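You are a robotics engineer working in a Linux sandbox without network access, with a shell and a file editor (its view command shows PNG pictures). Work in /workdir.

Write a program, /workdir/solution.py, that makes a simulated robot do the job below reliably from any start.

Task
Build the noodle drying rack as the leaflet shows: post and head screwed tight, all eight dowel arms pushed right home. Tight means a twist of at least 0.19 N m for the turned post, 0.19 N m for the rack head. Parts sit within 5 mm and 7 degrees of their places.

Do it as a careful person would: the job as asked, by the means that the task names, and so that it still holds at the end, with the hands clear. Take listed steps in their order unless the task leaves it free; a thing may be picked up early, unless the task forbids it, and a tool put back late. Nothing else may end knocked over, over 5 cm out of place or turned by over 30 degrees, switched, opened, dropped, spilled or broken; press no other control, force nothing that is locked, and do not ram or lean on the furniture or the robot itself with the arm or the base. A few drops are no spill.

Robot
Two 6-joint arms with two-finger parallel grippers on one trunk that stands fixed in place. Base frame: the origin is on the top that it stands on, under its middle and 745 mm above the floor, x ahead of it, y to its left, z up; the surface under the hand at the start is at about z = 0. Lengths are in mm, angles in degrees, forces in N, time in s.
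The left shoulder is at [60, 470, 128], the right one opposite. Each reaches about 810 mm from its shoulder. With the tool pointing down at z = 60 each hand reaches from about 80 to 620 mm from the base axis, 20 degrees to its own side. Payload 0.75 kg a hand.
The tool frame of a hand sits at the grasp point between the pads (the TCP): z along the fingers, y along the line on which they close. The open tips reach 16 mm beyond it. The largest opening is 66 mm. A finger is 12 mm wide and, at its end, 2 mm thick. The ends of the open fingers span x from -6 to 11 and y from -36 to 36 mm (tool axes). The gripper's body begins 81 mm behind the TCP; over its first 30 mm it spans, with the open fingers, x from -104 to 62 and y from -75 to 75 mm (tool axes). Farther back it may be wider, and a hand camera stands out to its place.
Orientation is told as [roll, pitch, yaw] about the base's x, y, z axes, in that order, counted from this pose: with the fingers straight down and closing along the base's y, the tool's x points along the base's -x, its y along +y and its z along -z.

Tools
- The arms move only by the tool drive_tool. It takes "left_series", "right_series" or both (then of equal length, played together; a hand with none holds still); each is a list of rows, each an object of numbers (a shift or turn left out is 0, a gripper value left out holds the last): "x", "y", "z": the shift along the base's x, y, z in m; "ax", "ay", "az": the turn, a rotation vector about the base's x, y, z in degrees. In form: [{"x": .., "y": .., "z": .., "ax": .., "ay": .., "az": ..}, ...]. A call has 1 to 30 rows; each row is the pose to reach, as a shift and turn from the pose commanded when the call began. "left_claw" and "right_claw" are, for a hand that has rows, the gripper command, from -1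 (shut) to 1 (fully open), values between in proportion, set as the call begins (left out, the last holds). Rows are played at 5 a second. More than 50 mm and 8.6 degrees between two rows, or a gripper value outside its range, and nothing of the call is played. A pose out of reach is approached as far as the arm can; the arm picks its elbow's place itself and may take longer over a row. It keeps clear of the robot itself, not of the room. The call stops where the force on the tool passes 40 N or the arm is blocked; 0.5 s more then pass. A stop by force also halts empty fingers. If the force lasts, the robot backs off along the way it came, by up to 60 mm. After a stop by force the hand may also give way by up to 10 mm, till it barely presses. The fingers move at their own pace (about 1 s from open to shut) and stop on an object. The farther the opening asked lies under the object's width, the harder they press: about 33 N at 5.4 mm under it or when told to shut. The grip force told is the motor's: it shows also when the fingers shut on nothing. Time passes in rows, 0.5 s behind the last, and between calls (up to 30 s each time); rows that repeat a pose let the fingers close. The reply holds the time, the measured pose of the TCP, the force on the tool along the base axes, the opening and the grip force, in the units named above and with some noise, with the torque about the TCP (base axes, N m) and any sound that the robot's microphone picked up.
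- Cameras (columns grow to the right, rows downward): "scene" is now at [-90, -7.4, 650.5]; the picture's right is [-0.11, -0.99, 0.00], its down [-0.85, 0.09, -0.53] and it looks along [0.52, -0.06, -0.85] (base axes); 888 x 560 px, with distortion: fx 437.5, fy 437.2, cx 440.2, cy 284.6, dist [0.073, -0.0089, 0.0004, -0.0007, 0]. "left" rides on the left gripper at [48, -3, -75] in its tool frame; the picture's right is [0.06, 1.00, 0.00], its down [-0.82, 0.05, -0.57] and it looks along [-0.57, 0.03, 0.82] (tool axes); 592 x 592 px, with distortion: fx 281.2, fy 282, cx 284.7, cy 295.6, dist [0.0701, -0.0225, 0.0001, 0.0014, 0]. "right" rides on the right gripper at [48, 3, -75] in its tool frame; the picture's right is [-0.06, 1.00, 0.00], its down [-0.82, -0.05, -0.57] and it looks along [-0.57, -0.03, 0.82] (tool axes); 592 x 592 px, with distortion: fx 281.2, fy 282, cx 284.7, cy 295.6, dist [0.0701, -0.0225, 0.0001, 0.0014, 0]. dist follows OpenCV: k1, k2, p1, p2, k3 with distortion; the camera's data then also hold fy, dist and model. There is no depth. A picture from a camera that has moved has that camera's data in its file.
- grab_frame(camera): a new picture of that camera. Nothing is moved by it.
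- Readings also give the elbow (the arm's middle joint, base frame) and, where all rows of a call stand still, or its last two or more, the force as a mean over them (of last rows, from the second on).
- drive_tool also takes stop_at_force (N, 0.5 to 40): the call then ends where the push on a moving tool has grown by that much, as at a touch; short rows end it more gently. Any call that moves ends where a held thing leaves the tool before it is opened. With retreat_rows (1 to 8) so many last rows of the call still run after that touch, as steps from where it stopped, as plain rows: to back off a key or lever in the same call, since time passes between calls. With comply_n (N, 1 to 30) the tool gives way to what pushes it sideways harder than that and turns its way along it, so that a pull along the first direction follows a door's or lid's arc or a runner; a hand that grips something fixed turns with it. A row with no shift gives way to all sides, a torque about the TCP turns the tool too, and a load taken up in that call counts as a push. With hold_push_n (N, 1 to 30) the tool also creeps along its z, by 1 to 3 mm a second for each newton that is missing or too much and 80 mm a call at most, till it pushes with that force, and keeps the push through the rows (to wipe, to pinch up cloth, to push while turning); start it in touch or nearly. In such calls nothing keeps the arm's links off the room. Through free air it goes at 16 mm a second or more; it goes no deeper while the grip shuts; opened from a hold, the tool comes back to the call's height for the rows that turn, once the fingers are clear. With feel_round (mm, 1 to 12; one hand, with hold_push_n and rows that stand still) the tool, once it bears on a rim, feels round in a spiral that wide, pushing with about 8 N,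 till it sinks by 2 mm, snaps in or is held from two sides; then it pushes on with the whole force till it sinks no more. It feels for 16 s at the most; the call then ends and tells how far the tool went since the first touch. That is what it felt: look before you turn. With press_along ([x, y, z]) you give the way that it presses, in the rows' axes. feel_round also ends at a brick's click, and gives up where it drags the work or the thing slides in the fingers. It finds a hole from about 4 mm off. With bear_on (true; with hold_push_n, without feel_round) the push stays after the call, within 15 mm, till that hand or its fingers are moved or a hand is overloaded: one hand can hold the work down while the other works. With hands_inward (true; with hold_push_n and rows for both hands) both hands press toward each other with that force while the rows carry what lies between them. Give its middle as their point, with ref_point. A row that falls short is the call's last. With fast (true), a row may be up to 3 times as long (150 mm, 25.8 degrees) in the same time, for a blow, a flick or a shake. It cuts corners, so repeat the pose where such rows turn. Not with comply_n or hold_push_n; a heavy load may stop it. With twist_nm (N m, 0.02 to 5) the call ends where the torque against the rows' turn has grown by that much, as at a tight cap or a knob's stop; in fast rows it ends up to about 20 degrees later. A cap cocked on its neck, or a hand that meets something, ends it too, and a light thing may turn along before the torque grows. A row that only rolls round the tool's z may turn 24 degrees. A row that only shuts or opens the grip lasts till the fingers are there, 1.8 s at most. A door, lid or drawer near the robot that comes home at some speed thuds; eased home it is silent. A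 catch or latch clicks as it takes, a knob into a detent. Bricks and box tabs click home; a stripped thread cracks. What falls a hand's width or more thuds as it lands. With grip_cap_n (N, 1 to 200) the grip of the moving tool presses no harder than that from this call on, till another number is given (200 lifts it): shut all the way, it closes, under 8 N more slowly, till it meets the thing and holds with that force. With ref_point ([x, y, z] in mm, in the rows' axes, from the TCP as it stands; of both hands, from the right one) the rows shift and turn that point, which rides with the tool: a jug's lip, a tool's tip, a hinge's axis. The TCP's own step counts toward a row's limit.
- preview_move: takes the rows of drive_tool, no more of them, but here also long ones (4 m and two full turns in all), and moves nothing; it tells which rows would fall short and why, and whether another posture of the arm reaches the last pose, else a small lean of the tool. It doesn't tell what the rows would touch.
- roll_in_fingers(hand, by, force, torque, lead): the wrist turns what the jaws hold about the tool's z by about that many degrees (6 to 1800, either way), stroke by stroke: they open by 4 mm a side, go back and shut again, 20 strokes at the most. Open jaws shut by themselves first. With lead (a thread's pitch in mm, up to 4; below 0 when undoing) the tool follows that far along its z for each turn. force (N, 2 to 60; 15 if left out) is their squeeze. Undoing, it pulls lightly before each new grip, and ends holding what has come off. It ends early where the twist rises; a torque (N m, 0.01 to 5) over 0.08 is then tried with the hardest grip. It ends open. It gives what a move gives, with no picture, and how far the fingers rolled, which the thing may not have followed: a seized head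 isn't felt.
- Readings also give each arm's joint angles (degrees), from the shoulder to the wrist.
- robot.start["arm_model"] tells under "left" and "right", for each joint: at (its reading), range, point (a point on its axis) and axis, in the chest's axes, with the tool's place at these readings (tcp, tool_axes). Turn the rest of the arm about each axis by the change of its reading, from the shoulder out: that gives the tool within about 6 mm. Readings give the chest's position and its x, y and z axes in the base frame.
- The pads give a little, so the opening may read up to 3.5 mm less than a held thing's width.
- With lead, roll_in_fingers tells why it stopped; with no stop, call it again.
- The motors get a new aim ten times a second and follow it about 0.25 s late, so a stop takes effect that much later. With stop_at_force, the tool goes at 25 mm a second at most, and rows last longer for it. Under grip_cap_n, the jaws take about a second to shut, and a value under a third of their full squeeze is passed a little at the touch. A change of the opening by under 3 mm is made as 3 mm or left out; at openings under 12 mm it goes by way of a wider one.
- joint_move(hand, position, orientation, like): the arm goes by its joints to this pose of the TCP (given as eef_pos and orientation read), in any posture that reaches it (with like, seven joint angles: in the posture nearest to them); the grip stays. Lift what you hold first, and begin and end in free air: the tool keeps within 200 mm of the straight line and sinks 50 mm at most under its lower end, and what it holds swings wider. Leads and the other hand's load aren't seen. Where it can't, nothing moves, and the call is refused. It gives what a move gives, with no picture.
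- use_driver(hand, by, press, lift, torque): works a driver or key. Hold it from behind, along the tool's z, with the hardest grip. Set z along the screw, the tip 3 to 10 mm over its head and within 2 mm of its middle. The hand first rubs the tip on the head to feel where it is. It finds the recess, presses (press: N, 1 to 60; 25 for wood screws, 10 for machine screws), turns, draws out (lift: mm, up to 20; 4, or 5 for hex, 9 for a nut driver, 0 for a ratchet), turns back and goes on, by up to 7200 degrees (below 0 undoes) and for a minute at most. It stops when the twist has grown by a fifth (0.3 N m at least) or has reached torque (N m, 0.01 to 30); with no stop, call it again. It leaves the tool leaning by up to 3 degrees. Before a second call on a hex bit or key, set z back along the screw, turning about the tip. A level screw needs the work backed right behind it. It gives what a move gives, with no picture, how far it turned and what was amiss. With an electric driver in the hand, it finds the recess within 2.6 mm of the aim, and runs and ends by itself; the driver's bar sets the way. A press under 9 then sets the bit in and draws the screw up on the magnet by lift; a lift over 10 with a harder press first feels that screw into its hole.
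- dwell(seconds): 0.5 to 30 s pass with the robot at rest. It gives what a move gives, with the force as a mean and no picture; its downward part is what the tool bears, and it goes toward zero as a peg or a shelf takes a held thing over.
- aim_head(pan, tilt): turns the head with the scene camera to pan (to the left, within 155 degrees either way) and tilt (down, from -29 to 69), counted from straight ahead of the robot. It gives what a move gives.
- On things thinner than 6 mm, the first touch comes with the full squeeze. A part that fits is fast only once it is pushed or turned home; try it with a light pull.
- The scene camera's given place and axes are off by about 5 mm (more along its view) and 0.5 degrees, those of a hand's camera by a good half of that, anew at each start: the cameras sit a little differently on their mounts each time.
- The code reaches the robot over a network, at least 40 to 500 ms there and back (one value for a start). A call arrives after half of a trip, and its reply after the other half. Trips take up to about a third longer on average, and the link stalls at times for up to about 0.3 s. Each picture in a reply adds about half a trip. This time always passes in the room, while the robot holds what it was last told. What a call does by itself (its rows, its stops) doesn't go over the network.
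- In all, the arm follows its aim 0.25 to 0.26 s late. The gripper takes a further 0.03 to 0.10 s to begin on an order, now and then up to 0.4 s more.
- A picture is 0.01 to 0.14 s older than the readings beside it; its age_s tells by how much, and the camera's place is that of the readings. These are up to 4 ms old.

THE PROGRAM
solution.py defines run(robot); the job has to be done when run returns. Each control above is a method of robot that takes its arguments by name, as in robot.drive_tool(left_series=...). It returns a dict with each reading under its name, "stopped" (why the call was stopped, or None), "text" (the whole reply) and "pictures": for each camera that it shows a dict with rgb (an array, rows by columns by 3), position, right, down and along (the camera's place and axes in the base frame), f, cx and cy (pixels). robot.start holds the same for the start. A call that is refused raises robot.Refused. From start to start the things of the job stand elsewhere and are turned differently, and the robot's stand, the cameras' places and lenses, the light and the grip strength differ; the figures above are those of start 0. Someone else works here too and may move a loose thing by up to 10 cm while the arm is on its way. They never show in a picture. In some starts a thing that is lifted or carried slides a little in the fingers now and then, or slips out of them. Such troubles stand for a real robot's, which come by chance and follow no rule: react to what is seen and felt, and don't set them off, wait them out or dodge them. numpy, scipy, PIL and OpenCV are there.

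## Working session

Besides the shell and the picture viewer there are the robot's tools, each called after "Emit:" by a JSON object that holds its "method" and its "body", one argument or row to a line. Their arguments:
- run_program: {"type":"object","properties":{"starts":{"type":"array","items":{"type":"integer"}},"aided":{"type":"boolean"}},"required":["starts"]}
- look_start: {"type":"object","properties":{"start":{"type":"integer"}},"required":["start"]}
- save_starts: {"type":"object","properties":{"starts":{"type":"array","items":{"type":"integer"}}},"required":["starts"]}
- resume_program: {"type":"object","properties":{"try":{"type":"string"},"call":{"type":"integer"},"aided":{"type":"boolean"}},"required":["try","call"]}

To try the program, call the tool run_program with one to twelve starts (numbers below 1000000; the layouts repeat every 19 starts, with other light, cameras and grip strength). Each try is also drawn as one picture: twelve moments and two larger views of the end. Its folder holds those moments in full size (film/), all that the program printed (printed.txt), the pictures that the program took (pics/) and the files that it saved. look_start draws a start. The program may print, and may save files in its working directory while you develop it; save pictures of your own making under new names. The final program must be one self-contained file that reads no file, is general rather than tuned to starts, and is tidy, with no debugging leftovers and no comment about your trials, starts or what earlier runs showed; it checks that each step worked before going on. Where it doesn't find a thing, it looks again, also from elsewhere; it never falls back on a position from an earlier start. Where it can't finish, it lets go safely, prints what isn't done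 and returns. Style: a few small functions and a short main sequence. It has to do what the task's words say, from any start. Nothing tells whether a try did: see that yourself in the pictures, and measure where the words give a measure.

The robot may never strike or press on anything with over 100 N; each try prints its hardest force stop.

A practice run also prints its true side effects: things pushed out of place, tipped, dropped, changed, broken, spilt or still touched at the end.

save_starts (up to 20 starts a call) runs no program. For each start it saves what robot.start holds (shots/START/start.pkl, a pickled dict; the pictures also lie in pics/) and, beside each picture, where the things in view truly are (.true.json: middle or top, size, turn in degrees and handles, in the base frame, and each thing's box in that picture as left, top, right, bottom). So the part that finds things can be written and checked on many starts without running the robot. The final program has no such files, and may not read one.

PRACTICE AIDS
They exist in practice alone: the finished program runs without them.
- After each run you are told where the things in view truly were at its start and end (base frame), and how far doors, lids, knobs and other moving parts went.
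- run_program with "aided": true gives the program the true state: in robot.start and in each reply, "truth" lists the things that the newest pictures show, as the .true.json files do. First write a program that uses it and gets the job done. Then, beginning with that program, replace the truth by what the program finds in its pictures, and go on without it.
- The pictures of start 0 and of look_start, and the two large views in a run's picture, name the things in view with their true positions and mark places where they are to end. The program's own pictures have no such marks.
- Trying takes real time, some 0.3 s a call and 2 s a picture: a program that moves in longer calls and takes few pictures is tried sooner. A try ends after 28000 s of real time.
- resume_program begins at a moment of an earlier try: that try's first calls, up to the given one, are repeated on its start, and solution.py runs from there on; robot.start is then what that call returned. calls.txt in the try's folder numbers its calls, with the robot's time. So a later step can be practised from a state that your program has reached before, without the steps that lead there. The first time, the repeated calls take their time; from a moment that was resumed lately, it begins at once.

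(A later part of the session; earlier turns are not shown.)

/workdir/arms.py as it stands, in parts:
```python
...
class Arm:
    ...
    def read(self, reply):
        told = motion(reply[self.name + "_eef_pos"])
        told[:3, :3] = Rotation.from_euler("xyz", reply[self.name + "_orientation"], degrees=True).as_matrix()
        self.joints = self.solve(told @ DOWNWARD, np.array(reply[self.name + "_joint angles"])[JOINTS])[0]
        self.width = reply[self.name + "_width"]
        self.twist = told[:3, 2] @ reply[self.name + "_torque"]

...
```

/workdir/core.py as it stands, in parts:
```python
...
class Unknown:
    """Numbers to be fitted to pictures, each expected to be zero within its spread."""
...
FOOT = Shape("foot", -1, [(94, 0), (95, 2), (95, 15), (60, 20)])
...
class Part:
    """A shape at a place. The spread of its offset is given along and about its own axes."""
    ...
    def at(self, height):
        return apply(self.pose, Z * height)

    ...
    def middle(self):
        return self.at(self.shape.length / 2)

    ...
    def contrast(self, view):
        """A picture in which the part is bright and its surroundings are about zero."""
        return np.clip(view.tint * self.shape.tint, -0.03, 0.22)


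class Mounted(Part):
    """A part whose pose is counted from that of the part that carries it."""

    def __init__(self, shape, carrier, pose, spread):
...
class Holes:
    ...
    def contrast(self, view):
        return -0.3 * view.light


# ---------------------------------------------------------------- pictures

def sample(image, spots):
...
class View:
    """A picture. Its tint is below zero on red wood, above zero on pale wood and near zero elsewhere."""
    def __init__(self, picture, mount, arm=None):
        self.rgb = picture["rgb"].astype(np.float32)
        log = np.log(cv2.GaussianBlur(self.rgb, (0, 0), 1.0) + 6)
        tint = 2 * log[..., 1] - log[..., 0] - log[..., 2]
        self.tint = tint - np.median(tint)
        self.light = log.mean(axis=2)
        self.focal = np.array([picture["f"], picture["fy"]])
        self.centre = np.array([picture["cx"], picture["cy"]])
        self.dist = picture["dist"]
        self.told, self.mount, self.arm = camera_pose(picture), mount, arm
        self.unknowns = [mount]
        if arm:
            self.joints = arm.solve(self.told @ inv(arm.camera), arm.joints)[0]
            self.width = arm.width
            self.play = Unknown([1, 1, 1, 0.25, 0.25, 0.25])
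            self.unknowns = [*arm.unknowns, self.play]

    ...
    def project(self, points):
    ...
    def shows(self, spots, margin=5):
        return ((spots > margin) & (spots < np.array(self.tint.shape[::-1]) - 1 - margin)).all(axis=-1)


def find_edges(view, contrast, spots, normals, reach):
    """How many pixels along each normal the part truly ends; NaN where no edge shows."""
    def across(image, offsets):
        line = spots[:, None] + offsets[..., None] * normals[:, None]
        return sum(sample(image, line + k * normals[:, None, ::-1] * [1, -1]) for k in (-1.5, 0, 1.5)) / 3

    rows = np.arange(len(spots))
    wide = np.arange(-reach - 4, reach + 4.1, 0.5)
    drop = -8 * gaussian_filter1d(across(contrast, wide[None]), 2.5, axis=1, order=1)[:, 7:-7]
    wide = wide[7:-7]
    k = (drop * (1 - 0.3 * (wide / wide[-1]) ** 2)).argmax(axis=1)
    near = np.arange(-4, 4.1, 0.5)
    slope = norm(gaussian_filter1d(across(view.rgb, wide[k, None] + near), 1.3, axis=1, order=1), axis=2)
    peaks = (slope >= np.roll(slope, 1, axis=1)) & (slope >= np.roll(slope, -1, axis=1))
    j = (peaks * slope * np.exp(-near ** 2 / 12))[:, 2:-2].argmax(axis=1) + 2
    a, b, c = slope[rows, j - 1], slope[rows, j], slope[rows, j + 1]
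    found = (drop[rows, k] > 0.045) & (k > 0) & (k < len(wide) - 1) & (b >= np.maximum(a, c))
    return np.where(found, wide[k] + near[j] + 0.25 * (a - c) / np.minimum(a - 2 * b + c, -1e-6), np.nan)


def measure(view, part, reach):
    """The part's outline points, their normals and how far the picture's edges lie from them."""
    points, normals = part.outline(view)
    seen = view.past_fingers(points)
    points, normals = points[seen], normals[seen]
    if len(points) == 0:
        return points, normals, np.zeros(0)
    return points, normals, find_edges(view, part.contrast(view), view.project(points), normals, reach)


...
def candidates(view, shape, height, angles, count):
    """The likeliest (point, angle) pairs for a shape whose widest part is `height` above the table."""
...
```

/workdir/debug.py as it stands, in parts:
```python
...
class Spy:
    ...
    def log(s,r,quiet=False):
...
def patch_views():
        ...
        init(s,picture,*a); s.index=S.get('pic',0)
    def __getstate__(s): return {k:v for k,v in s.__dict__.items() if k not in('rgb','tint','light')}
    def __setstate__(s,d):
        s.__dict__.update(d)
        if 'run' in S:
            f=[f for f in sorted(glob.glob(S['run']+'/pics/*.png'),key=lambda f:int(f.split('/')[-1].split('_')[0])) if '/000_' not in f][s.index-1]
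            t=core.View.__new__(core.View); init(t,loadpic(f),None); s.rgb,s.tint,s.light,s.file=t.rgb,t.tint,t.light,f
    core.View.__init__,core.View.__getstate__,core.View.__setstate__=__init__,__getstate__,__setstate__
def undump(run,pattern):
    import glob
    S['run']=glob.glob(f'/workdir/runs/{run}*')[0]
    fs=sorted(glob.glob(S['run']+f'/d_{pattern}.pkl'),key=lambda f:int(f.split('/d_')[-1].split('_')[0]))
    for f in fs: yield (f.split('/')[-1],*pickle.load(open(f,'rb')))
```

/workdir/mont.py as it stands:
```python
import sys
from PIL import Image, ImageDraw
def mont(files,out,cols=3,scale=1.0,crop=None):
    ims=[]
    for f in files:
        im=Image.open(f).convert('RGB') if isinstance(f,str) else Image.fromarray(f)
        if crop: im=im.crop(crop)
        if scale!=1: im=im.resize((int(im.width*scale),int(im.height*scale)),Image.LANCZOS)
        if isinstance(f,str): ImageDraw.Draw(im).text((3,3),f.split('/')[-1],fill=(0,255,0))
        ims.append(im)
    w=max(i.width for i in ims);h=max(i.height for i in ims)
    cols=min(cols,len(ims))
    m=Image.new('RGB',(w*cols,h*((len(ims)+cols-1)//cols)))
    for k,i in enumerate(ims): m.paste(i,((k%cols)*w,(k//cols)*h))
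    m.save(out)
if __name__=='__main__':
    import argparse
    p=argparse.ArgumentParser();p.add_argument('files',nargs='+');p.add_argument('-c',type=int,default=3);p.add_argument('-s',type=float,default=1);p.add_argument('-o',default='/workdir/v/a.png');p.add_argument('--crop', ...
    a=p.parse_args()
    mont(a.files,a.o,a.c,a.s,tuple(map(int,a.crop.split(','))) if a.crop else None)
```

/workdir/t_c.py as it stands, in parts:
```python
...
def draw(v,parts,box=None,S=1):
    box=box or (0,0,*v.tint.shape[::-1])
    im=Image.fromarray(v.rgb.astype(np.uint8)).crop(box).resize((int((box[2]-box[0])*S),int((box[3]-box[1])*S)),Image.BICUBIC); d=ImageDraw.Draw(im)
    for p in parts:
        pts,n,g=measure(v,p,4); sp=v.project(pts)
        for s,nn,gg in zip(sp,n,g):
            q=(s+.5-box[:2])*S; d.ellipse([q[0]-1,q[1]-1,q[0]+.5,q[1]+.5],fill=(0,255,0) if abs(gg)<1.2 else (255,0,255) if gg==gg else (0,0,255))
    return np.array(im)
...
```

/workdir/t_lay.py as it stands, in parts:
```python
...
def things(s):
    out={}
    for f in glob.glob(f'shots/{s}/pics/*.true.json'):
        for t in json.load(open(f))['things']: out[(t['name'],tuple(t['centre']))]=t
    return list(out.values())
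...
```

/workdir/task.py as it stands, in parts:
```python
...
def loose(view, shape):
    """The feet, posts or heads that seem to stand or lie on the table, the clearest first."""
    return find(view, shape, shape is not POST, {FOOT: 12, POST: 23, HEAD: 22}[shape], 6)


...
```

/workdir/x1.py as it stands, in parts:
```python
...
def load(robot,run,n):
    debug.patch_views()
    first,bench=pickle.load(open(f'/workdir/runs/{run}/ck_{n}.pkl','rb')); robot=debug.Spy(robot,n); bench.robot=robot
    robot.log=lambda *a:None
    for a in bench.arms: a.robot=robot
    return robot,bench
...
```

```bash
cd /workdir; head -90 runs/035_start7/printed.txt | cut -c1-230
```

```text
== step 0 call 0 t None cpu 0
[12]      T fine semolina bag [615, 520, 85] yaw -80 tilt 0 [0, 170] 
[53]   calibrated 10 [86. 82. 93. 78. 90. 88. 89. 92. 90. 91. 84. 81. 93. 90. 96.] [-0.1 -1.  -2.7  0.1  0.1  0.2] [ 0.5 -0.3 -0.  -0.5 -2.7  2.2 -3.   2.8  0.5] [-0.9 -0.5 -0.   2.9 -0.1 -1.   1.7 -0.4  0.4]
[53]   plays [0.3 0.2 0.5 0.2 0.6 0.8 0.8 0.6 0.2 0.4 0.8 0.7 0.5 0.3] [array([230.7,  11. ,  10.1]), array([ 402.8, -330.1,   27.5]), array([196.1, 271.7,  19.6])]
== step 1 call 53 t 133.8 cpu 21
[54]   rack [235.3  12.    0. ] 0.69 0.0 0.0 [235.3  11.9  28. ] [235.3  11.9 203.5]
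[54]   loose [('h', 403, -330, 0.86), ('d', 170, -177, 1.0), ('d', 196, 271, 1.0), ('d', 179, 230, 1.0), ('d', 229, 351, 1.0), ('d', 212, 311, 1.0), ('d', 162, -219, 0.98), ('d', 154, -262, 0.95), ('d', 149, -304, 0.87)]
[54]   spot [230.  24.   0.] [40.] 40.0
[59]   hover left foot 0.99 [230.   11.5   9.9] [-5.3 -0.4 -0.1] pitch 89.74
[61]   hover left foot 0.97 [230.3  11.5  10.2] [ 0.3 -0.   0.2] pitch 89.75
[64]   closed in [ 0.2 -1.  -2. ]
[66]   carry [-0.4  1.1 -2.8] 7.1
[67]   carry [-2.  -2.7 -2.9] 7.1
[68]   carry [-2.2 -2.  -0. ] 7.1
== step 1 call 70 t 165.9 cpu 23
[74]   rack [233.8  22.4  -0. ] 0.71 0.0 0.0 [233.8  22.4  28. ] [233.9  22.4 203.5]
[74]   loose [('h', 403, -330, 0.89), ('d', 170, -177, 1.0), ('d', 196, 271, 1.0), ('d', 179, 230, 1.0), ('d', 212, 311, 1.0), ('d', 229, 351, 0.98), ('d', 162, -219, 0.98), ('d', 154, -262, 0.95), ('d', 149, -304, 0.88)]
== step 2 call 74 t 174.6 cpu 25
[75]   rack [233.8  22.4  -0. ] 0.71 0.0 0.0 [233.8  22.4  28. ] [233.9  22.4 203.5]
[75]   loose [('h', 403, -330, 0.86), ('d', 170, -177, 1.0), ('d', 196, 271, 1.0), ('d', 179, 230, 1.0), ('d', 229, 351, 1.0), ('d', 212, 311, 1.0), ('d', 162, -219, 0.98), ('d', 155, -262, 0.96), ('d', 149, -304, 0.88)]
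[76]      T noodle rack foot [225, 21, 20] yaw 66 tilt 0 [0, 40] 
[80]   grasp left post 0.02 [529.  233.2  24.8] z [-1.2  3.1 -9.4] x [ 9.5 -2.5 -2. ]
[83]   hover left post 0.92 0.81 [514.7 238.1  24. ] [ 2.1 -0.7  0.3] pitch -2.91
[83]   grasp left post -0.48 [531.2 232.6  24.8] z [-1.4  3.1 -9.4] x [ 9.5 -2.4 -2.2]
[87]   hover left post 0.78 [515.2 238.3  25. ] [0.5 0.2 1. ] pitch -2.29
[89]   hover left post 0.71 [514.3 238.6  25.3] [-0.9  0.3  0.3] pitch -1.86
[94]   settle left 4 [-0.6 -0.3  0.5]
[95]   closed in [-0.8  1.6 -1.3]
[101]   yaw 260 -99.7 [ 49.9   0.4 116.  100.3  52.   59.7]
[105]     guesses [148. 150. 148. 149. 148.  84.  16.   3.]
[105]   sight left [2.4 0.7 1.6] [ 0.2 -0.1  0. ] [-1.3  0.2 -1.1  0.   0.1  0.2] 0.7 0.59 rack 0.1 0.71 [233.5  23.    0.1] origin [233.7  19.8  70. ]
[106]      T turned post [230, 23, 154] yaw 69 tilt 0 [60, 249] 
[111]   guided 0.61 4.67
[114]   pressed 7.59 3.69
[116]     guesses [147. 151. 145. 146. 150.  64.  18.   4.]
[116]   sight left [-7.5 -3.1  1.2] [-0.  -3.8 -0.9] [-0.9  1.7 -1.1 -0.  -0.1 -0.1] 0.68 0.85 rack 0.01 0.66 [233.9  22.3  -0. ] origin [231.8  23.4  44.1]
[116]   plugged 2.37 4.56
[120]     guesses [137. 132. 133. 138. 132. 136.  25.   8.]
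[120]   sight left [0.7 0.4 0.3] [ 0.3  0.2 -0. ] [-1.1  2.  -1.3 -0.  -0.1 -0.1] 0.66 0.73 rack 0.01 0.69 [233.8  22.3   0. ] origin [233.8  22.4  68.5]
[121]      T turned post [233, 22, 155] yaw 69 tilt 1 [60, 250] 
[126]   guided 0.66 4.67
[129]   pressed 7.84 4.57
[131]     guesses [141. 142. 140. 144. 140.  26.  18.  10.]
[131]   sight left [-9.2  0.2 -0.2] [ 0.4 -4.7 -0.2] [-0.7  1.2 -1.2 -0.  -0.1 -0. ] 0.61 0.77 rack 0.03 0.66 [233.8  22.3   0. ] origin [233.9  23.7  43.5]
[131]   plugged 1.32 3.99
[132]      T turned post [228, 22, 156] yaw 69 tilt 0 [61, 250] 
[135]     guesses [135. 135. 136. 138. 131. 136.  21.   9.]
[135]   sight left [-0.3 -0.3  0.4] [ 0.3 -0.3  0.2] [-0.9  1.7 -1.6 -0.  -0.1 -0. ] 0.64 0.79 rack 0.0 0.67 [233.8  22.3   0. ] origin [234.1  24.7  66.3]
[136]      T turned post [232, 20, 154] yaw 69 tilt 0 [59, 249] 
[141]   guided 1.01 4.33
[144]   pressed 7.3 3.91
[146]     guesses [137. 137. 142. 148. 135.  33.  20.   9.]
[146]   sight left [-8.   0.3  0.1] [ 0.2 -4.   0.1] [-0.5  1.7 -1.4  0.  -0.  -0.1] 0.65 0.81 rack 0.03 0.67 [233.9  22.3  -0. ] origin [234.4  20.9  43.1]
[146]   plugged 1.5 3.6
[147]      T turned post [231, 22, 154] yaw 68 tilt 1 [59, 249] 
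[150]     guesses [140. 141. 141. 140. 139. 141.  18.  15.]
[150]   sight left [-0.1  0.6  0.3] [ 0.1 -0.1  0.1] [-0.8  1.4 -1.6 -0.  -0.1 -0. ] 0.65 0.78 rack 0.02 0.68 [233.8  22.3   0. ] origin [233.7  22.4  67.6]
[151]      T turned post [232, 23, 157] yaw 69 tilt 1 [62, 252] 
[156]   guided 0.67 3.69
[159]   pressed 6.39 3.67
[161]     guesses [135. 142. 134. 142. 132. 112.  16.  16.]
[161]   sight left [-6.1 -0.1  0.9] [-0.  -3.1 -0.1] [-0.7  1.4 -1.3  0.  -0.1 -0. ] 0.66 0.78 rack 0.03 0.69 [233.9  22.2   0. ] origin [233.7  24.2  43.8]
[161]   plugged 1.98 4.27
[164]     guesses [139. 137. 140. 139. 135. 136.  21.  18.]
[164]   sight left [ 0.4 -0.2 -0.2] [ 0.   0.  -0.1] [-0.4  1.5 -1.4  0.  -0.  -0. ] 0.67 0.72 rack 0.02 0.73 [233.9  22.2  -0. ] origin [232.8  21.9  65.4]
[165]      T turned post [234, 23, 155] yaw 69 tilt 0 [60, 250] 
[170]   guided 0.27 4.11
[173]   pressed 5.12 3.9
[175]     guesses [143. 147. 143. 150. 145. 113.  18.  14.]
[175]   sight left [-4.8 -0.5 -1.8] [-0.  -2.1 -0.1] [-0.2  1.6 -1.5  0.  -0.1 -0.1] 0.6 0.87 rack 0.02 0.64 [234.   22.5  -0. ] origin [235.7  21.5  41.4]
[175]   plugged 1.91 1.89
[176]      T turned post [234, 22, 159] yaw 69 tilt 0 [64, 254] 
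[178]     guesses [126. 128. 121. 128. 122. 126.  19.  21.]
[178]   sight left [-1.   0.3 -0.9] [-0.  -0.4 -0. ] [-1.2  1.2 -2.   0.  -0.3 -0.1] 0.6 0.78 rack 0.04 0.72 [233.9  22.    0.1] origin [234.9  22.8  64.8]
[179]      T turned post [229, 23, 160] yaw 69 tilt 1 [65, 255] 
[184]   guided 0.37 3.3
[187]   pressed 0.88 3.27
[189]     guesses [146. 145. 145. 150. 145. 146.  17.  13.]
[189]   sight left [ 0.1  0.8 -0. ] [-0.   0.1  0.2] [-0.7  1.2 -1.7 -0.  -0.2 -0. ] 0.57 0.89 rack 0.02 0.69 [234.   21.8   0. ] origin [233.6  21.9  42.7]
[189]   plugged 0.42 3.24
Trouble: the post does not go into its place
[190]      T turned post [231, 27, 243] yaw 69 tilt 18 [143, 342] 
== step 2 call 200 t 391.2 cpu 47
[201]   rack [234.  22.  -0.] 0.71 0.0 0.0 [234.  22.  28.] [234.1  22.  203.5]
[201]   loose [('h', 403, -330, 0.88), ('d', 170, -177, 1.0), ('d', 196, 271, 1.0), ('d', 179, 230, 1.0), ('d', 212, 311, 1.0), ('d', 229, 351, 0.98), ('d', 162, -219, 0.98), ('d', 155, -262, 0.96), ('d', 149, -304, 0.88)]
[202]      T turned post [519, 242, 23] yaw 64 tilt 92 [-11, 57] 
[206]   grasp left post 0.49 [532.3 238.1  24.6] z [-1.3  3.1 -9.4] x [ 9.5 -2.2 -2. ]
[209]   hover left post 0.92 0.77 [518.  242.8  25.2] [ 2.3 -0.5  1.7] pitch -1.87
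[209]   grasp left post 0.51 [534.6 237.6  26.4] z [-1.3  3.  -9.4] x [ 9.5 -2.2 -2. ]
[213]   hover left post 0.79 [517.7 243.3  25.2] [-0.3  0.5  0. ] pitch -2.08
```

```bash
cd /workdir && for s in 1 9 12; do echo "--- $s"; grep -n -E "Trouble|  !|  ~|route|settle" runs/035_start$s/printed.txt | cut -c1-200; done; sed -n 1,45p runs/035_start9/printed.txt | cut -c1-230
```

```text
--- 1
48:[154]   ! stopped in row 7 (left hand): the torque grew by the amount asked; the commanded pose is now the measured one
51:[182]   ! stopped in row 2 (left hand): the torque grew by the amount asked; the commanded pose is now the measured one
89:[289]   ! stopped in row 8 (left hand): the torque grew by the amount asked; the commanded pose is now the measured one
--- 9
24:[88]   settle left 5 [-1.4 -3.7 -0.4]
27:[90]   ! stopped in row 3 (left hand): the force on the tool passed its limit at 40 N (the readings are from after the stop); the commanded pose is now the mea
28:Trouble: a move was stopped: stopped in row 3 (left hand): the force on the tool passed its limit at 40 N (the readings are from after the stop); the commanded pose is now the measured one
36:[109]   settle left 5 [ 0.8  2.  -3.6]
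39:[111]   ! stopped in row 3 (left hand): the force on the tool passed its limit at 40 N (the readings are from after the stop); the commanded pose is now the mea
40:Trouble: a move was stopped: stopped in row 3 (left hand): the force on the tool passed its limit at 40 N (the readings are from after the stop); the commanded pose is now the measured one
71:[200]   ! stopped in row 5 (right hand): the torque grew by the amount asked; the commanded pose is now the measured one
109:[300]   ! stopped in row 6 (right hand): the torque grew by the amount asked; the commanded pose is now the measured one
--- 12
27:[89]   settle left 5 [ 0.1 -0.6  0.2]
49:[158]   ! stopped in row 7 (left hand): the torque grew by the amount asked; the commanded pose is now the measured one
87:[259]   ! stopped in row 8 (left hand): the torque grew by the amount asked; the commanded pose is now the measured one
== step 0 call 0 t None cpu 0
[53]   calibrated 11 [91. 76. 86. 84. 91. 90. 94. 92. 84. 82. 89. 92. 72. 83. 76.] [-0.4  2.6 -1.2  0.1 -0.1 -0.3] [ 0.1  0.1  0.3 -0.8  2.4  3.2  6.  -4.9 -0.9] [-0.4  0.1 -0.2  0.7  2.1  1.8  0.9 -4.1 -0.8]
[53]   plays [0.7 0.5 0.3 0.6 0.7 0.3 0.6 0.3 0.4 0.2 0.5 0.5 0.2 0.4] [array([ 317.6, -141.7,   10.3]), array([557. , 295.6,  23.2]), array([ 389.4, -391.9,   27.5])]
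== step 1 call 53 t 117.7 cpu 22
[54]   rack [ 317.5 -141.8   -0. ] 0.81 0.0 0.0 [ 317.5 -141.8   28. ] [ 317.5 -141.8  203.5]
[54]   loose [('p', 558, 296, 1.0), ('h', 389, -392, 0.87), ('d', 251, 182, 1.0), ('d', 231, 145, 1.0), ('d', 208, 106, 0.98), ('d', 214, -336, 0.98), ('d', 271, 221, 0.95), ('d', 241, -417, 0.9), ('d', 227, -377, 0.9), ('d', 254,
[54]   spot [214. -68.   0.] [32.9] 32.88
[58]   hover right foot 0.98 [ 317.  -141.6    9.8] [-0.5  0.2 -0.2] pitch 89.86
[60]   hover right foot 0.96 [ 317.1 -141.7   10.1] [ 0.1 -0.1  0.3] pitch 89.86
[65]   closed in [1.  0.1 0.1]
[67]   carry [-1.9 -2.5 -5.5] 7.0
[69]   carry [-1.4 -2.7 -4.2] 7.0
[70]   carry [-1. -2. -0.] 7.0
== step 1 call 72 t 152.0 cpu 24
[76]   rack [212.2 -69.2  -0. ] 0.85 0.0 0.0 [212.2 -69.2  28. ] [212.4 -69.2 203.5]
[76]   loose [('p', 558, 296, 1.0), ('h', 389, -392, 0.86), ('d', 252, 182, 0.98), ('d', 230, 145, 0.98), ('d', 208, 106, 0.97), ('d', 228, -376, 0.96), ('d', 270, 221, 0.95), ('d', 213, -336, 0.92), ('d', 241, -417, 0.92), ('d', 
== step 2 call 76 t 159.7 cpu 25
[77]   rack [212.2 -69.2  -0. ] 0.85 0.0 0.0 [212.3 -69.2  28. ] [212.5 -69.2 203.5]
[77]   loose [('p', 558, 296, 1.0), ('h', 389, -392, 0.85), ('d', 252, 182, 1.0), ('d', 209, 106, 1.0), ('d', 230, 145, 0.98), ('d', 271, 221, 0.97), ('d', 242, -417, 0.96), ('d', 213, -336, 0.94), ('d', 227, -377, 0.94), ('d', 25
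[77]   grasp left post 2.5 [573.4 288.4  23.7] z [-3.1 -1.3 -9.4] x [ 8.5 -4.8 -2.1]
[78]      T noodle rack foot [215, -66, 20] yaw 1 tilt 0 [0, 40] 
[81]   hover left post 0.91 0.99 [556.8 297.1  22.2] [-0.9  1.3 -0.5] pitch -2.37
[81]   grasp left post 2.5 [572.5 289.6  23.2] z [-3.1 -1.3 -9.4] x [ 8.5 -4.9 -2.1]
[88]   settle left 5 [-1.4 -3.7 -0.4]
[89]   hover left post 0.75 [558.8 296.7  23.3] [ 2.  -0.4  1.1] pitch -1.94
[90]      T fine semolina bag [614, 422, 77] yaw -81 tilt 0 [-8, 162] 
[90]   ! stopped in row 3 (left hand): the force on the tool passed its limit at 40 N (the readings are from after the stop); the commanded pose is now the mea
Trouble: a move was stopped: stopped in row 3 (left hand): the force on the tool passed its limit at 40 N (the readings are from after the stop); the commanded pose is now the measured one
== step 2 call 96 t 203.5 cpu 33
[97]   rack [212.2 -69.1  -0. ] 0.82 0.0 0.0 [212.2 -69.1  28. ] [212.4 -69.1 203.5]
[97]   loose [('p', 558, 296, 0.95), ('h', 389, -392, 0.85), ('d', 252, 182, 1.0), ('d', 208, 106, 0.98), ('d', 228, -376, 0.96), ('d', 270, 221, 0.95), ('d', 231, 145, 0.95), ('d', 214, -336, 0.94), ('d', 242, -417, 0.94), ('d', 
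[97]   grasp left post -6.5 [573.4 288.4  23.7] z [-3.1 -1.4 -9.4] x [ 8.5 -4.8 -2.1]
[98]      T fine semolina bag [614, 424, 85] yaw -81 tilt 0 [0, 170] 
[101]   hover left post 0.91 0.95 [556.6 297.2  22.3] [-1.1  1.3 -0.3] pitch -2.22
[101]   grasp left post -6.5 [572.3 289.7  23.4] z [-3.1 -1.3 -9.4] x [ 8.5 -4.9 -2.1]
[109]   settle left 5 [ 0.8  2.  -3.6]
[110]   hover left post 0.76 [558.3 297.   22.9] [ 1.7 -0.2  0.6] pitch -1.83
[111]      T fine semolina bag [613, 427, 77] yaw -83 tilt 0 [-8, 162] 
[111]   ! stopped in row 3 (left hand): the force on the tool passed its limit at 40 N (the readings are from after the stop); the commanded pose is now the mea
Trouble: a move was stopped: stopped in row 3 (left hand): the force on the tool passed its limit at 40 N (the readings are from after the stop); the commanded pose is now the measured one
== step 2 call 117 t 246.9 cpu 42
[118]   rack [212.2 -69.2  -0. ] 0.84 0.0 0.0 [212.3 -69.2  28. ] [212.5 -69.2 203.5]
[118]   loose [('p', 558, 296, 0.99), ('h', 389, -392, 0.83), ('d', 251, 182, 1.0), ('d', 208, 106, 0.98), ('d', 231, 145, 0.98), ('d', 271, 221, 0.95), ('d', 214, -336, 0.94), ('d', 228, -377, 0.92), ('d', 241, -417, 0.9), ('d', 
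[118]   grasp left post -10.5 [573.  287.5  23.8] z [-0.8  3.2 -9.4] x [ 8.9 -4.  -2.1]
[119]      T fine semolina bag [613, 427, 85] yaw -83 tilt 0 [0, 170] 
```

View /workdir/runs/035_start7/film.png

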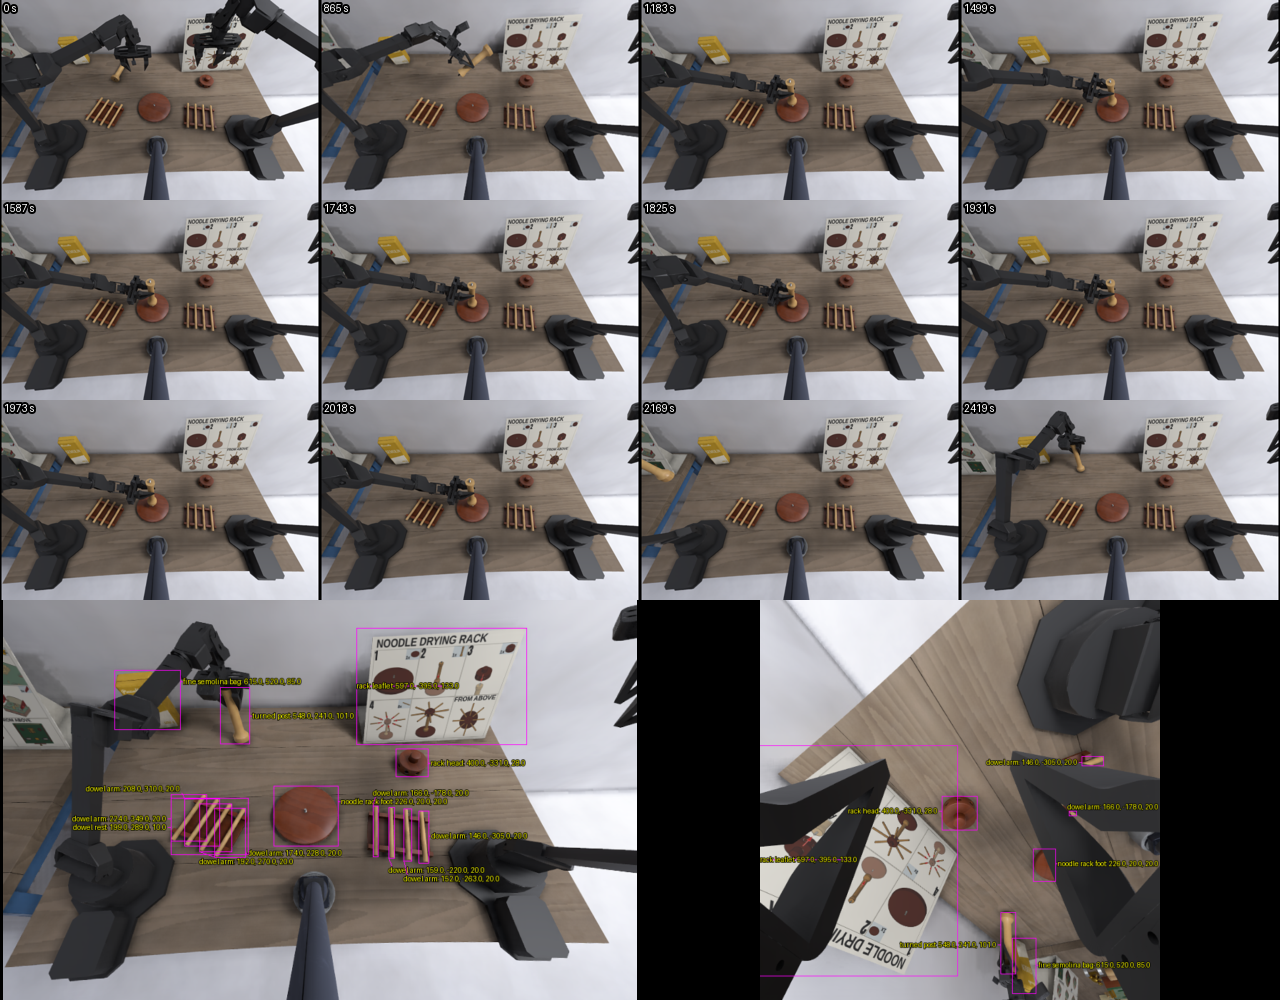

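```bash
cd /workdir && cat > t5.py <<'E'
from t_c import *
import debug
debug.patch_views()
name,view,mount=next(debug.undump('035_start7','75_survey'))
foot=loose(view,FOOT)[0]
c=view.project(foot.middle[None])[0].astype(int)
box=(c[0]-85,c[1]-75,c[0]+85,c[1]+75)
ims=[draw(view,[foot],box,4)]
t=np.clip(view.tint*500+128,0,255).astype(np.uint8)
ims.append(cv2.resize(np.dstack([t]*3)[box[1]:box[3],box[0]:box[2]],None,fx=4,fy=4))
ims.append(cv2.resize(view.rgb.astype(np.uint8)[60:360,60:400],None,fx=2,fy=2)); ims.append(cv2.resize(np.dstack([t]*3)[60:360,60:400],None,fx=2,fy=2))
mont(ims,'v/a.png',2)
print(list(candidates(view,POST,23,np.arange(0,360,10),6)))
for s in range(19): print(s,[(t['name'][:6],t['centre'],t['size'],t['yaw']) for t in things(s) if 'sem' in t['name'] or 'post' in t['name']])
E
python t5.py; grep -n -E "Trouble|== step" runs/035_start7/printed.txt | cut -c1-150 | head -50
```

```text
[(array([230. , 352.5,  23. ]), np.int64(160)), (array([697.5, 642.5,  23. ]), np.int64(90)), (array([202.5, 265. ,  23. ]), np.int64(160)), (array([172.5, 227.5,  23. ]), np.int64(340)), (array([220. , 307.5,  23. ]), np.int64(160)), (array([540. , 252.5,  23. ]), np.int64(160))]
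0 [('turned', [453.0, 318.0, 23.0], [52.0, 52.0, 189.0], 85.0)]
1 [('turned', [562.0, 317.0, 23.0], [52.0, 52.0, 189.0], -145.0)]
2 [('turned', [368.0, 283.0, 23.0], [52.0, 52.0, 189.0], 92.0)]
3 [('turned', [364.0, 432.0, 23.0], [52.0, 52.0, 189.0], 45.0)]
4 [('turned', [548.0, 282.0, 23.0], [52.0, 52.0, 189.0], 63.0)]
5 [('turned', [416.0, 235.0, 23.0], [52.0, 52.0, 189.0], 24.0), ('fine s', [515.0, 520.0, 85.0], [100.0, 60.0, 170.0], -80.0)]
6 [('turned', [418.0, 305.0, 23.0], [52.0, 52.0, 189.0], -128.0)]
7 [('turned', [516.0, 237.0, 23.0], [52.0, 52.0, 189.0], -16.0)]
8 [('turned', [472.0, 385.0, 23.0], [52.0, 52.0, 189.0], 119.0)]
9 [('turned', [565.0, 297.0, 23.0], [52.0, 52.0, 189.0], 62.0), ('fine s', [615.0, 420.0, 85.0], [100.0, 60.0, 170.0], -80.0)]
10 [('turned', [412.0, 241.0, 23.0], [52.0, 52.0, 189.0], -171.0)]
11 [('turned', [498.0, 409.0, 23.0], [52.0, 52.0, 189.0], 17.0)]
12 [('turned', [415.0, 338.0, 23.0], [52.0, 52.0, 189.0], 64.0)]
13 [('turned', [307.0, 332.0, 23.0], [52.0, 52.0, 189.0], -27.0)]
14 [('turned', [374.0, 352.0, 23.0], [52.0, 52.0, 189.0], 55.0)]
15 [('turned', [396.0, 499.0, 23.0], [52.0, 52.0, 189.0], -102.0)]
16 [('turned', [385.0, 442.0, 23.0], [52.0, 52.0, 189.0], -150.0)]
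17 [('turned', [292.0, 390.0, 23.0], [52.0, 52.0, 189.0], 95.0)]
18 [('turned', [522.0, 341.0, 23.0], [52.0, 52.0, 189.0], -114.0)]
1:== step 0 call 0 t None cpu 0
5:== step 1 call 53 t 133.8 cpu 21
15:== step 1 call 70 t 165.9 cpu 23
18:== step 2 call 74 t 174.6 cpu 25
81:Trouble: the post does not go into its place
83:== step 2 call 200 t 391.2 cpu 47
145:Trouble: the post does not go into its place
147:== step 2 call 329 t 610.2 cpu 71
211:Trouble: the post does not go into its place
213:== step 2 call 453 t 817.7 cpu 94
276:Trouble: the post does not go into its place
278:== step 2 call 577 t 1025.0 cpu 117
340:Trouble: the post does not go into its place
342:== step 2 call 703 t 1233.8 cpu 138
405:Trouble: the post does not go into its place
407:== step 2 call 832 t 1444.8 cpu 159
472:Trouble: the post does not go into its place
474:== step 2 call 962 t 1657.0 cpu 179
538:Trouble: the post does not go into its place
540:== step 2 call 1086 t 1860.5 cpu 200
604:Trouble: the post does not go into its place
606:== step 2 call 1211 t 2068.1 cpu 220
619:Trouble: the post does not sit in the left hand as it should
622:Trouble: a move was stopped: stopped in row 10 (left hand): the force on the tool passed its limit at 40 N (the readings are from after the stop);
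624:Trouble: a move was stopped: stopped in row 2 (left hand): the force on the tool passed its limit at 46 N (the readings are from after the stop); 
626:Trouble: a move was stopped: stopped in row 8 (left hand): the force on the tool passed its limit at 40 N (the readings are from after the stop); 
627:== step 2 call 1251 t 2159.7 cpu 230
636:Trouble: the post is nowhere to be seen
638:Trouble: a move was stopped: stopped in row 4 (left hand): the force on the tool passed its limit at 45 N (the readings are from after the stop); 
640:Trouble: a move was stopped: stopped in row 9 (left hand): the force on the tool passed its limit at 40 N (the readings are from after the stop); 
642:Trouble: a move was stopped: stopped in row 2 (left hand): the force on the tool passed its limit at 48 N (the readings are from after the stop); 
643:== step 2 call 1298 t 2274.9 cpu 240
652:Trouble: the post is nowhere to be seen
654:Trouble: a move was stopped: stopped in row 10 (left hand): the force on the tool passed its limit at 52 N (the readings are from after the stop);
656:Trouble: a move was stopped: stopped in row 4 (left hand): the force on the tool passed its limit at 42 N (the readings are from after the stop); 
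658:Trouble: a move was stopped: stopped in row 5 (left hand): the force on the tool passed its limit at 40 N (the readings are from after the stop); 
660:Trouble: a move was stopped: stopped in row 11 (left hand): the force on the tool passed its limit at 51 N (the readings are from after the stop);
662:Trouble: a move was stopped: stopped in row 10 (left hand): the force on the tool passed its limit at 50 N (the readings are from after the stop);
664:Trouble: a move was stopped: stopped in row 4 (left hand): the force on the tool passed its limit at 41 N (the readings are from after the stop); 
```

View /workdir/v/a.png

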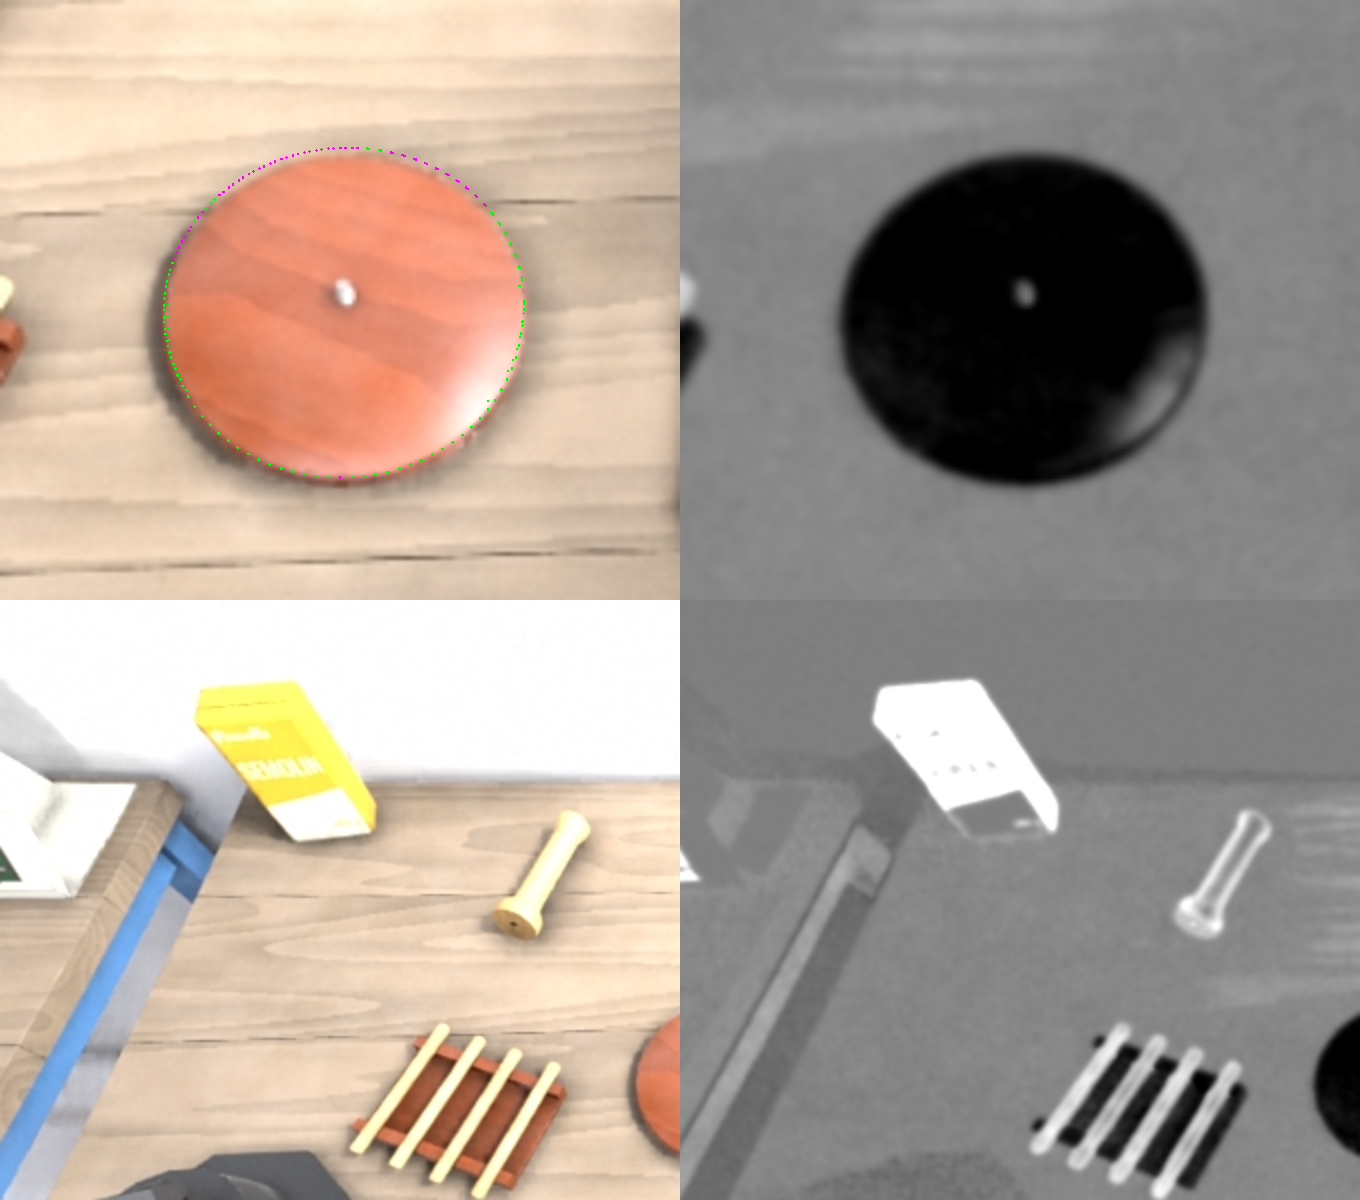

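```bash
cd /workdir && sed -n 604,630p runs/035_start7/printed.txt | cut -c1-250
```

```text
Trouble: the post does not go into its place
[1201]      T turned post [230, 29, 237] yaw 41 tilt 18 [136, 339] 
== step 2 call 1211 t 2068.1 cpu 220
[1212]   rack [234.2  21.5  -0. ] 0.71 0.0 0.0 [234.2  21.5  28. ] [234.3  21.5 203.5]
[1212]   loose [('p', 534, 248, 0.85), ('h', 403, -330, 0.88), ('d', 170, -177, 1.0), ('d', 196, 271, 1.0), ('d', 179, 230, 1.0), ('d', 212, 311, 1.0), ('d', 229, 351, 0.98), ('d', 155, -262, 0.98), ('d', 162, -219, 0.98), ('d', 149, -304, 0.87)]
[1212]   grasp left post 2.06 [551.1 245.9  23.8] z [-2.1  0.3 -9.8] x [ 9.7 -1.3 -2.1]
[1213]      T turned post [536, 245, 23] yaw 80 tilt 92 [-17, 63] 
[1215]   hover left post 0.93 0.77 [535.2 244.6  27.5] [ 1.3 -3.7  4.8] pitch -0.87
[1215]   grasp left post 2.12 [552.4 242.   29. ] z [-1.9  0.3 -9.8] x [ 9.7 -1.4 -1.9]
[1219]   hover left post 0.79 [534.4 245.2  26. ] [-0.8  0.6 -1.5] pitch -1.63
[1222]   hover left post 0.8 [536.9 244.8  25.2] [ 2.6 -0.3 -0.7] pitch -2.65
[1228]   closed in [ 0.4  0.3 -2.3]
[1234]   yaw 260 -99.47 [ 49.8   0.7 115.7 100.8  52.   60.2]
[1237]     guesses [10. 12. 10.  5. 13. 18. 14. 20.]
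[1237]   sight left [88.9 -1.4 27.3] [-0.2 44.  -0.2] [ 0.  -0.1  0.7 -0.   0.1  0. ] 0.04 0.14 rack 0.08 0.58 [234.4  21.2   0. ] origin [219.1 -66.3  96.5]
Trouble: the post does not sit in the left hand as it should
[1238]      T turned post [224, -8, 226] yaw 17 tilt 58 [145, 307] 
[1242]   ! stopped in row 10 (left hand): the force on the tool passed its limit at 40 N (the readings are from after the stop); the commanded pose is now the me
Trouble: a move was stopped: stopped in row 10 (left hand): the force on the tool passed its limit at 40 N (the readings are from after the stop); the commanded pose is now the measured one
[1247]   ! stopped in row 2 (left hand): the force on the tool passed its limit at 46 N (the readings are from after the stop); the commanded pose is now the mea
Trouble: a move was stopped: stopped in row 2 (left hand): the force on the tool passed its limit at 46 N (the readings are from after the stop); the commanded pose is now the measured one
[1251]   ! stopped in row 8 (left hand): the force on the tool passed its limit at 40 N (the readings are from after the stop); the commanded pose is now the mea
Trouble: a move was stopped: stopped in row 8 (left hand): the force on the tool passed its limit at 40 N (the readings are from after the stop); the commanded pose is now the measured one
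== step 2 call 1251 t 2159.7 cpu 230
[1255]   rack [234.2  21.5  -0. ] 0.71 0.0 0.0 [234.2  21.5  28. ] [234.4  21.5 203.5]
[1255]   loose [('h', 403, -330, 0.88), ('d', 169, -177, 1.0), ('d', 196, 271, 1.0), ('d', 179, 230, 1.0), ('d', 212, 311, 1.0), ('d', 229, 351, 0.98), ('d', 155, -262, 0.98), ('d', 162, -219, 0.98), ('d', 149, -304, 0.87)]
[1256]      T turned post [339, 320, 326] yaw -83 tilt 3 [229, 422] 
```

Emit:
{"method": "save_starts", "body": {
  "starts": [19,20,21,22,23,24,25,26,27,28,29,30,31,32,33,34,35,36,37,38]
}}

```text
shots/19: start.pkl, pics/000_scene.true.json, pics/000_right.true.json, pics/000_left.true.json
shots/20: start.pkl, pics/000_scene.true.json, pics/000_right.true.json, pics/000_left.true.json
shots/21: start.pkl, pics/000_scene.true.json, pics/000_right.true.json, pics/000_left.true.json
shots/22: start.pkl, pics/000_scene.true.json, pics/000_right.true.json, pics/000_left.true.json
shots/23: start.pkl, pics/000_scene.true.json, pics/000_right.true.json, pics/000_left.true.json
shots/24: start.pkl, pics/000_scene.true.json, pics/000_right.true.json, pics/000_left.true.json
shots/25: start.pkl, pics/000_scene.true.json, pics/000_right.true.json, pics/000_left.true.json
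shots/26: start.pkl, pics/000_scene.true.json, pics/000_right.true.json, pics/000_left.true.json
shots/27: start.pkl, pics/000_scene.true.json, pics/000_right.true.json, pics/000_left.true.json
shots/28: start.pkl, pics/000_scene.true.json, pics/000_right.true.json, pics/000_left.true.json
shots/29: start.pkl, pics/000_scene.true.json, pics/000_right.true.json, pics/000_left.true.json
shots/30: start.pkl, pics/000_scene.true.json, pics/000_right.true.json, pics/000_left.true.json
shots/31: start.pkl, pics/000_scene.true.json, pics/000_right.true.json, pics/000_left.true.json
shots/32: start.pkl, pics/000_scene.true.json, pics/000_right.true.json, pics/000_left.true.json
shots/33: start.pkl, pics/000_scene.true.json, pics/000_right.true.json, pics/000_left.true.json
shots/34: start.pkl, pics/000_scene.true.json, pics/000_right.true.json, pics/000_left.true.json
shots/35: start.pkl, pics/000_scene.true.json, pics/000_right.true.json, pics/000_left.true.json
shots/36: start.pkl, pics/000_scene.true.json, pics/000_right.true.json, pics/000_left.true.json
shots/37: start.pkl, pics/000_scene.true.json, pics/000_right.true.json, pics/000_left.true.json
shots/38: start.pkl, pics/000_scene.true.json, pics/000_right.true.json, pics/000_left.true.json
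```

```bash
cd /workdir && python - <<'E'
s=open('core.py').read()
s=s.replace('''def find_edges(view, contrast, spots, normals, reach):
    """How many pixels along each normal the part truly ends; NaN where no edge shows."""''','''def find_edges(view, part, spots, normals, reach):
    """How many pixels along each normal the part truly ends; NaN where no edge shows."""''')
s=s.replace("across(contrast, wide[None])","across(part.contrast(view), wide[None])")
s=s.replace("across(view.rgb, wide[k, None] + near)","across(part.detail(view), wide[k, None] + near)")
s=s.replace("find_edges(view, part.contrast(view), view.project(points), normals, reach)","find_edges(view, part, view.project(points), normals, reach)")
s=s.replace('''        return np.clip(view.tint * self.shape.tint, -0.03, 0.22)
''','''        return np.clip(view.tint * self.shape.tint, -0.03, 0.22)

    def detail(self, view):
        """The picture in which its edges are sharpest. The foot's rim would blend with its shadow but for its hue."""
        return view.hue if self.shape is FOOT else view.rgb
''')
s=s.replace('''        return -0.3 * view.light
''','''        return -0.3 * view.light

    def detail(self, view):
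        return view.rgb
''')
s=s.replace('''        self.light = log.mean(axis=2)
''','''        self.light = log.mean(axis=2)
        self.hue = cv2.GaussianBlur(self.rgb @ np.float32([-1, 2, -1]), (0, 0), 0.8)[..., None]
''')
open('core.py','w').write(s)
s=open('debug.py').read()
s=s.replace("('rgb','tint','light')","('rgb','tint','light','hue')").replace("s.rgb,s.tint,s.light,s.file=t.rgb,t.tint,t.light,f","s.rgb,s.tint,s.light,s.hue,s.file=t.rgb,t.tint,t.light,t.hue,f")
open('debug.py','w').write(s)
E
cat > t7.py <<'E'
from t_c import *
import core,sys
from scipy.optimize import least_squares
hue=core.Part.detail
def stud(v,foot):
    c=v.project(foot.at(33)[None])[0]; i,j=c.round().astype(int)
    w=v.rgb[j-9:j+10,i-9:i+10]; t=v.tint[j-9:j+10,i-9:i+10]; m=np.clip(t-(np.median(t)+t.max())/2,0,None); yy,xx=np.mgrid[j-9:j+10,i-9:i+10]
    px=np.array([(m*xx).sum(),(m*yy).sum()])/m.sum()
    return least_squares(lambda p:v.project(np.array([[p[0],p[1],32.]]))[0]-px,foot.at(0)[:2]).x
R=[]
for s in range(39):
    st=pickle.load(open(f'shots/{s}/start.pkl','rb')); v=View(st['pictures']['scene'],Unknown([1]*6)); out=[]
    for det in(lambda s,v:v.rgb,hue):
        core.Part.detail=det; f=loose(v,FOOT)
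        if not f: out+= [np.nan]*3; continue
        out+=[*(f[0].at(0)[:2]-stud(v,f[0])),f[0].support*10]
    print(s,np.array(out),v.rgb.mean().round()); R.append(out)
R=np.array(R); print(np.nanmedian(R,axis=0),np.nanstd(R,axis=0))
E
python t7.py
```

```text
0 [0.8 0.3 9.3 1.1 0.4 8.9] 115.0
1 [0.7 0.5 8.1 1.3 0.5 9.6] 94.0
2 [-1.4  1.6  5.6  1.6  0.1  8.1] 83.0
3 [0.5 0.6 8.5 1.  0.7 9.4] 83.0
4 [ 0.2  0.5  7.2  3.4 -1.   7.5] 112.0
5 [0.7 0.5 8.7 0.8 0.7 8.7] 112.0
6 [-0.2  0.5  8.1  0.3  0.6  9. ] 90.0
7 [1.1 0.3 6.9 1.2 0.1 8.4] 195.0
8 [0.8 1.7 8.  0.4 2.  8.2] 111.0
9 [ 0.3 -0.5  8.1  0.5 -0.7  8.9] 79.0
10 [-0.   0.3  7.3  0.4 -0.1  9.6] 90.0
11 [ 1.   0.6  8.   1.  -0.4  9.5] 96.0
12 [0.3 0.6 9.4 1.1 0.6 9.9] 91.0
13 [ 7.  -0.5  6.2  3.4 -0.6  7. ] 128.0
14 [-0.6  0.5  9.2 -0.1  0.6  9.7] 79.0
15 [-14.6  10.9   8.5 -13.7  10.9   7.8] 89.0
16 [ 0.6 -1.1  7.4  0.5 -0.5  9.1] 101.0
17 [-1.2  0.4  6.9 -1.   0.2  7.7] 82.0
18 [0.5 0.6 8.6 1.1 0.6 8.9] 122.0
19 [-0.4  0.7  9.5  0.6  0.6  9.3] 104.0
20 [0.3 0.9 9.4 0.7 0.8 9.1] 91.0
21 [-0.1  1.1  9.2  0.4  1.1  8.9] 82.0
22 [1.1 0.2 7.5 1.6 0.2 9.3] 85.0
23 [0.7 0.7 8.5 1.1 0.4 9.5] 88.0
24 [-0.5  2.1  5.6  4.4  0.   5.2] 105.0
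25 [ 1.8  0.3  8.2  3.   0.2 10. ] 97.0
26 [-0.7  0.2  7.6  2.7 -0.1  6.8] 80.0
27 [0.5 0.8 9.4 0.9 1.1 8.9] 95.0
28 [-0.3  0.8  8.2  0.5  0.5  9.6] 103.0
29 [-0.  -0.   7.2 -0.  -0.1  8.6] 95.0
30 [0.8 1.4 6.7 4.  0.4 6.7] 109.0
31 [-0.2  0.2  8.   0.5 -0.   9.4] 90.0
32 [1.1 0.  7.8 3.1 0.1 9.5] 96.0
33 [0.2 0.9 8.8 0.8 0.8 9.7] 81.0
34 [-9.2 13.2  6.9 -8.3 13.   5.8] 103.0
35 [-0.7  0.5  8.1  0.2  0.1  9.1] 100.0
36 [1.7 0.7 7.8 1.4 0.  9.7] 88.0
37 [0.8 0.1 8.5 0.4 0.5 7.4] 86.0
38 [1.3 1.6 6.3 0.6 0.4 9. ] 93.0
[0.3 0.5 8.1 0.8 0.4 9. ] [3.1 2.6 1.  3.  2.6 1.1]
```

```bash
cd /workdir && cat > t8.py <<'E'
from t_c import *
ims=[]
for s in (4,13,24,25,26,30,32,2,15):
    st=pickle.load(open(f'shots/{s}/start.pkl','rb')); v=View(st['pictures']['scene'],Unknown([1]*6)); f=loose(v,FOOT)[0]
    c=v.project(f.middle[None])[0].astype(int); ims.append(draw(v,[f],(c[0]-75,c[1]-65,c[0]+75,c[1]+65),3.4))
mont(ims,'v/a.png',3)
E
python t8.py
```

```text
(no output)
```

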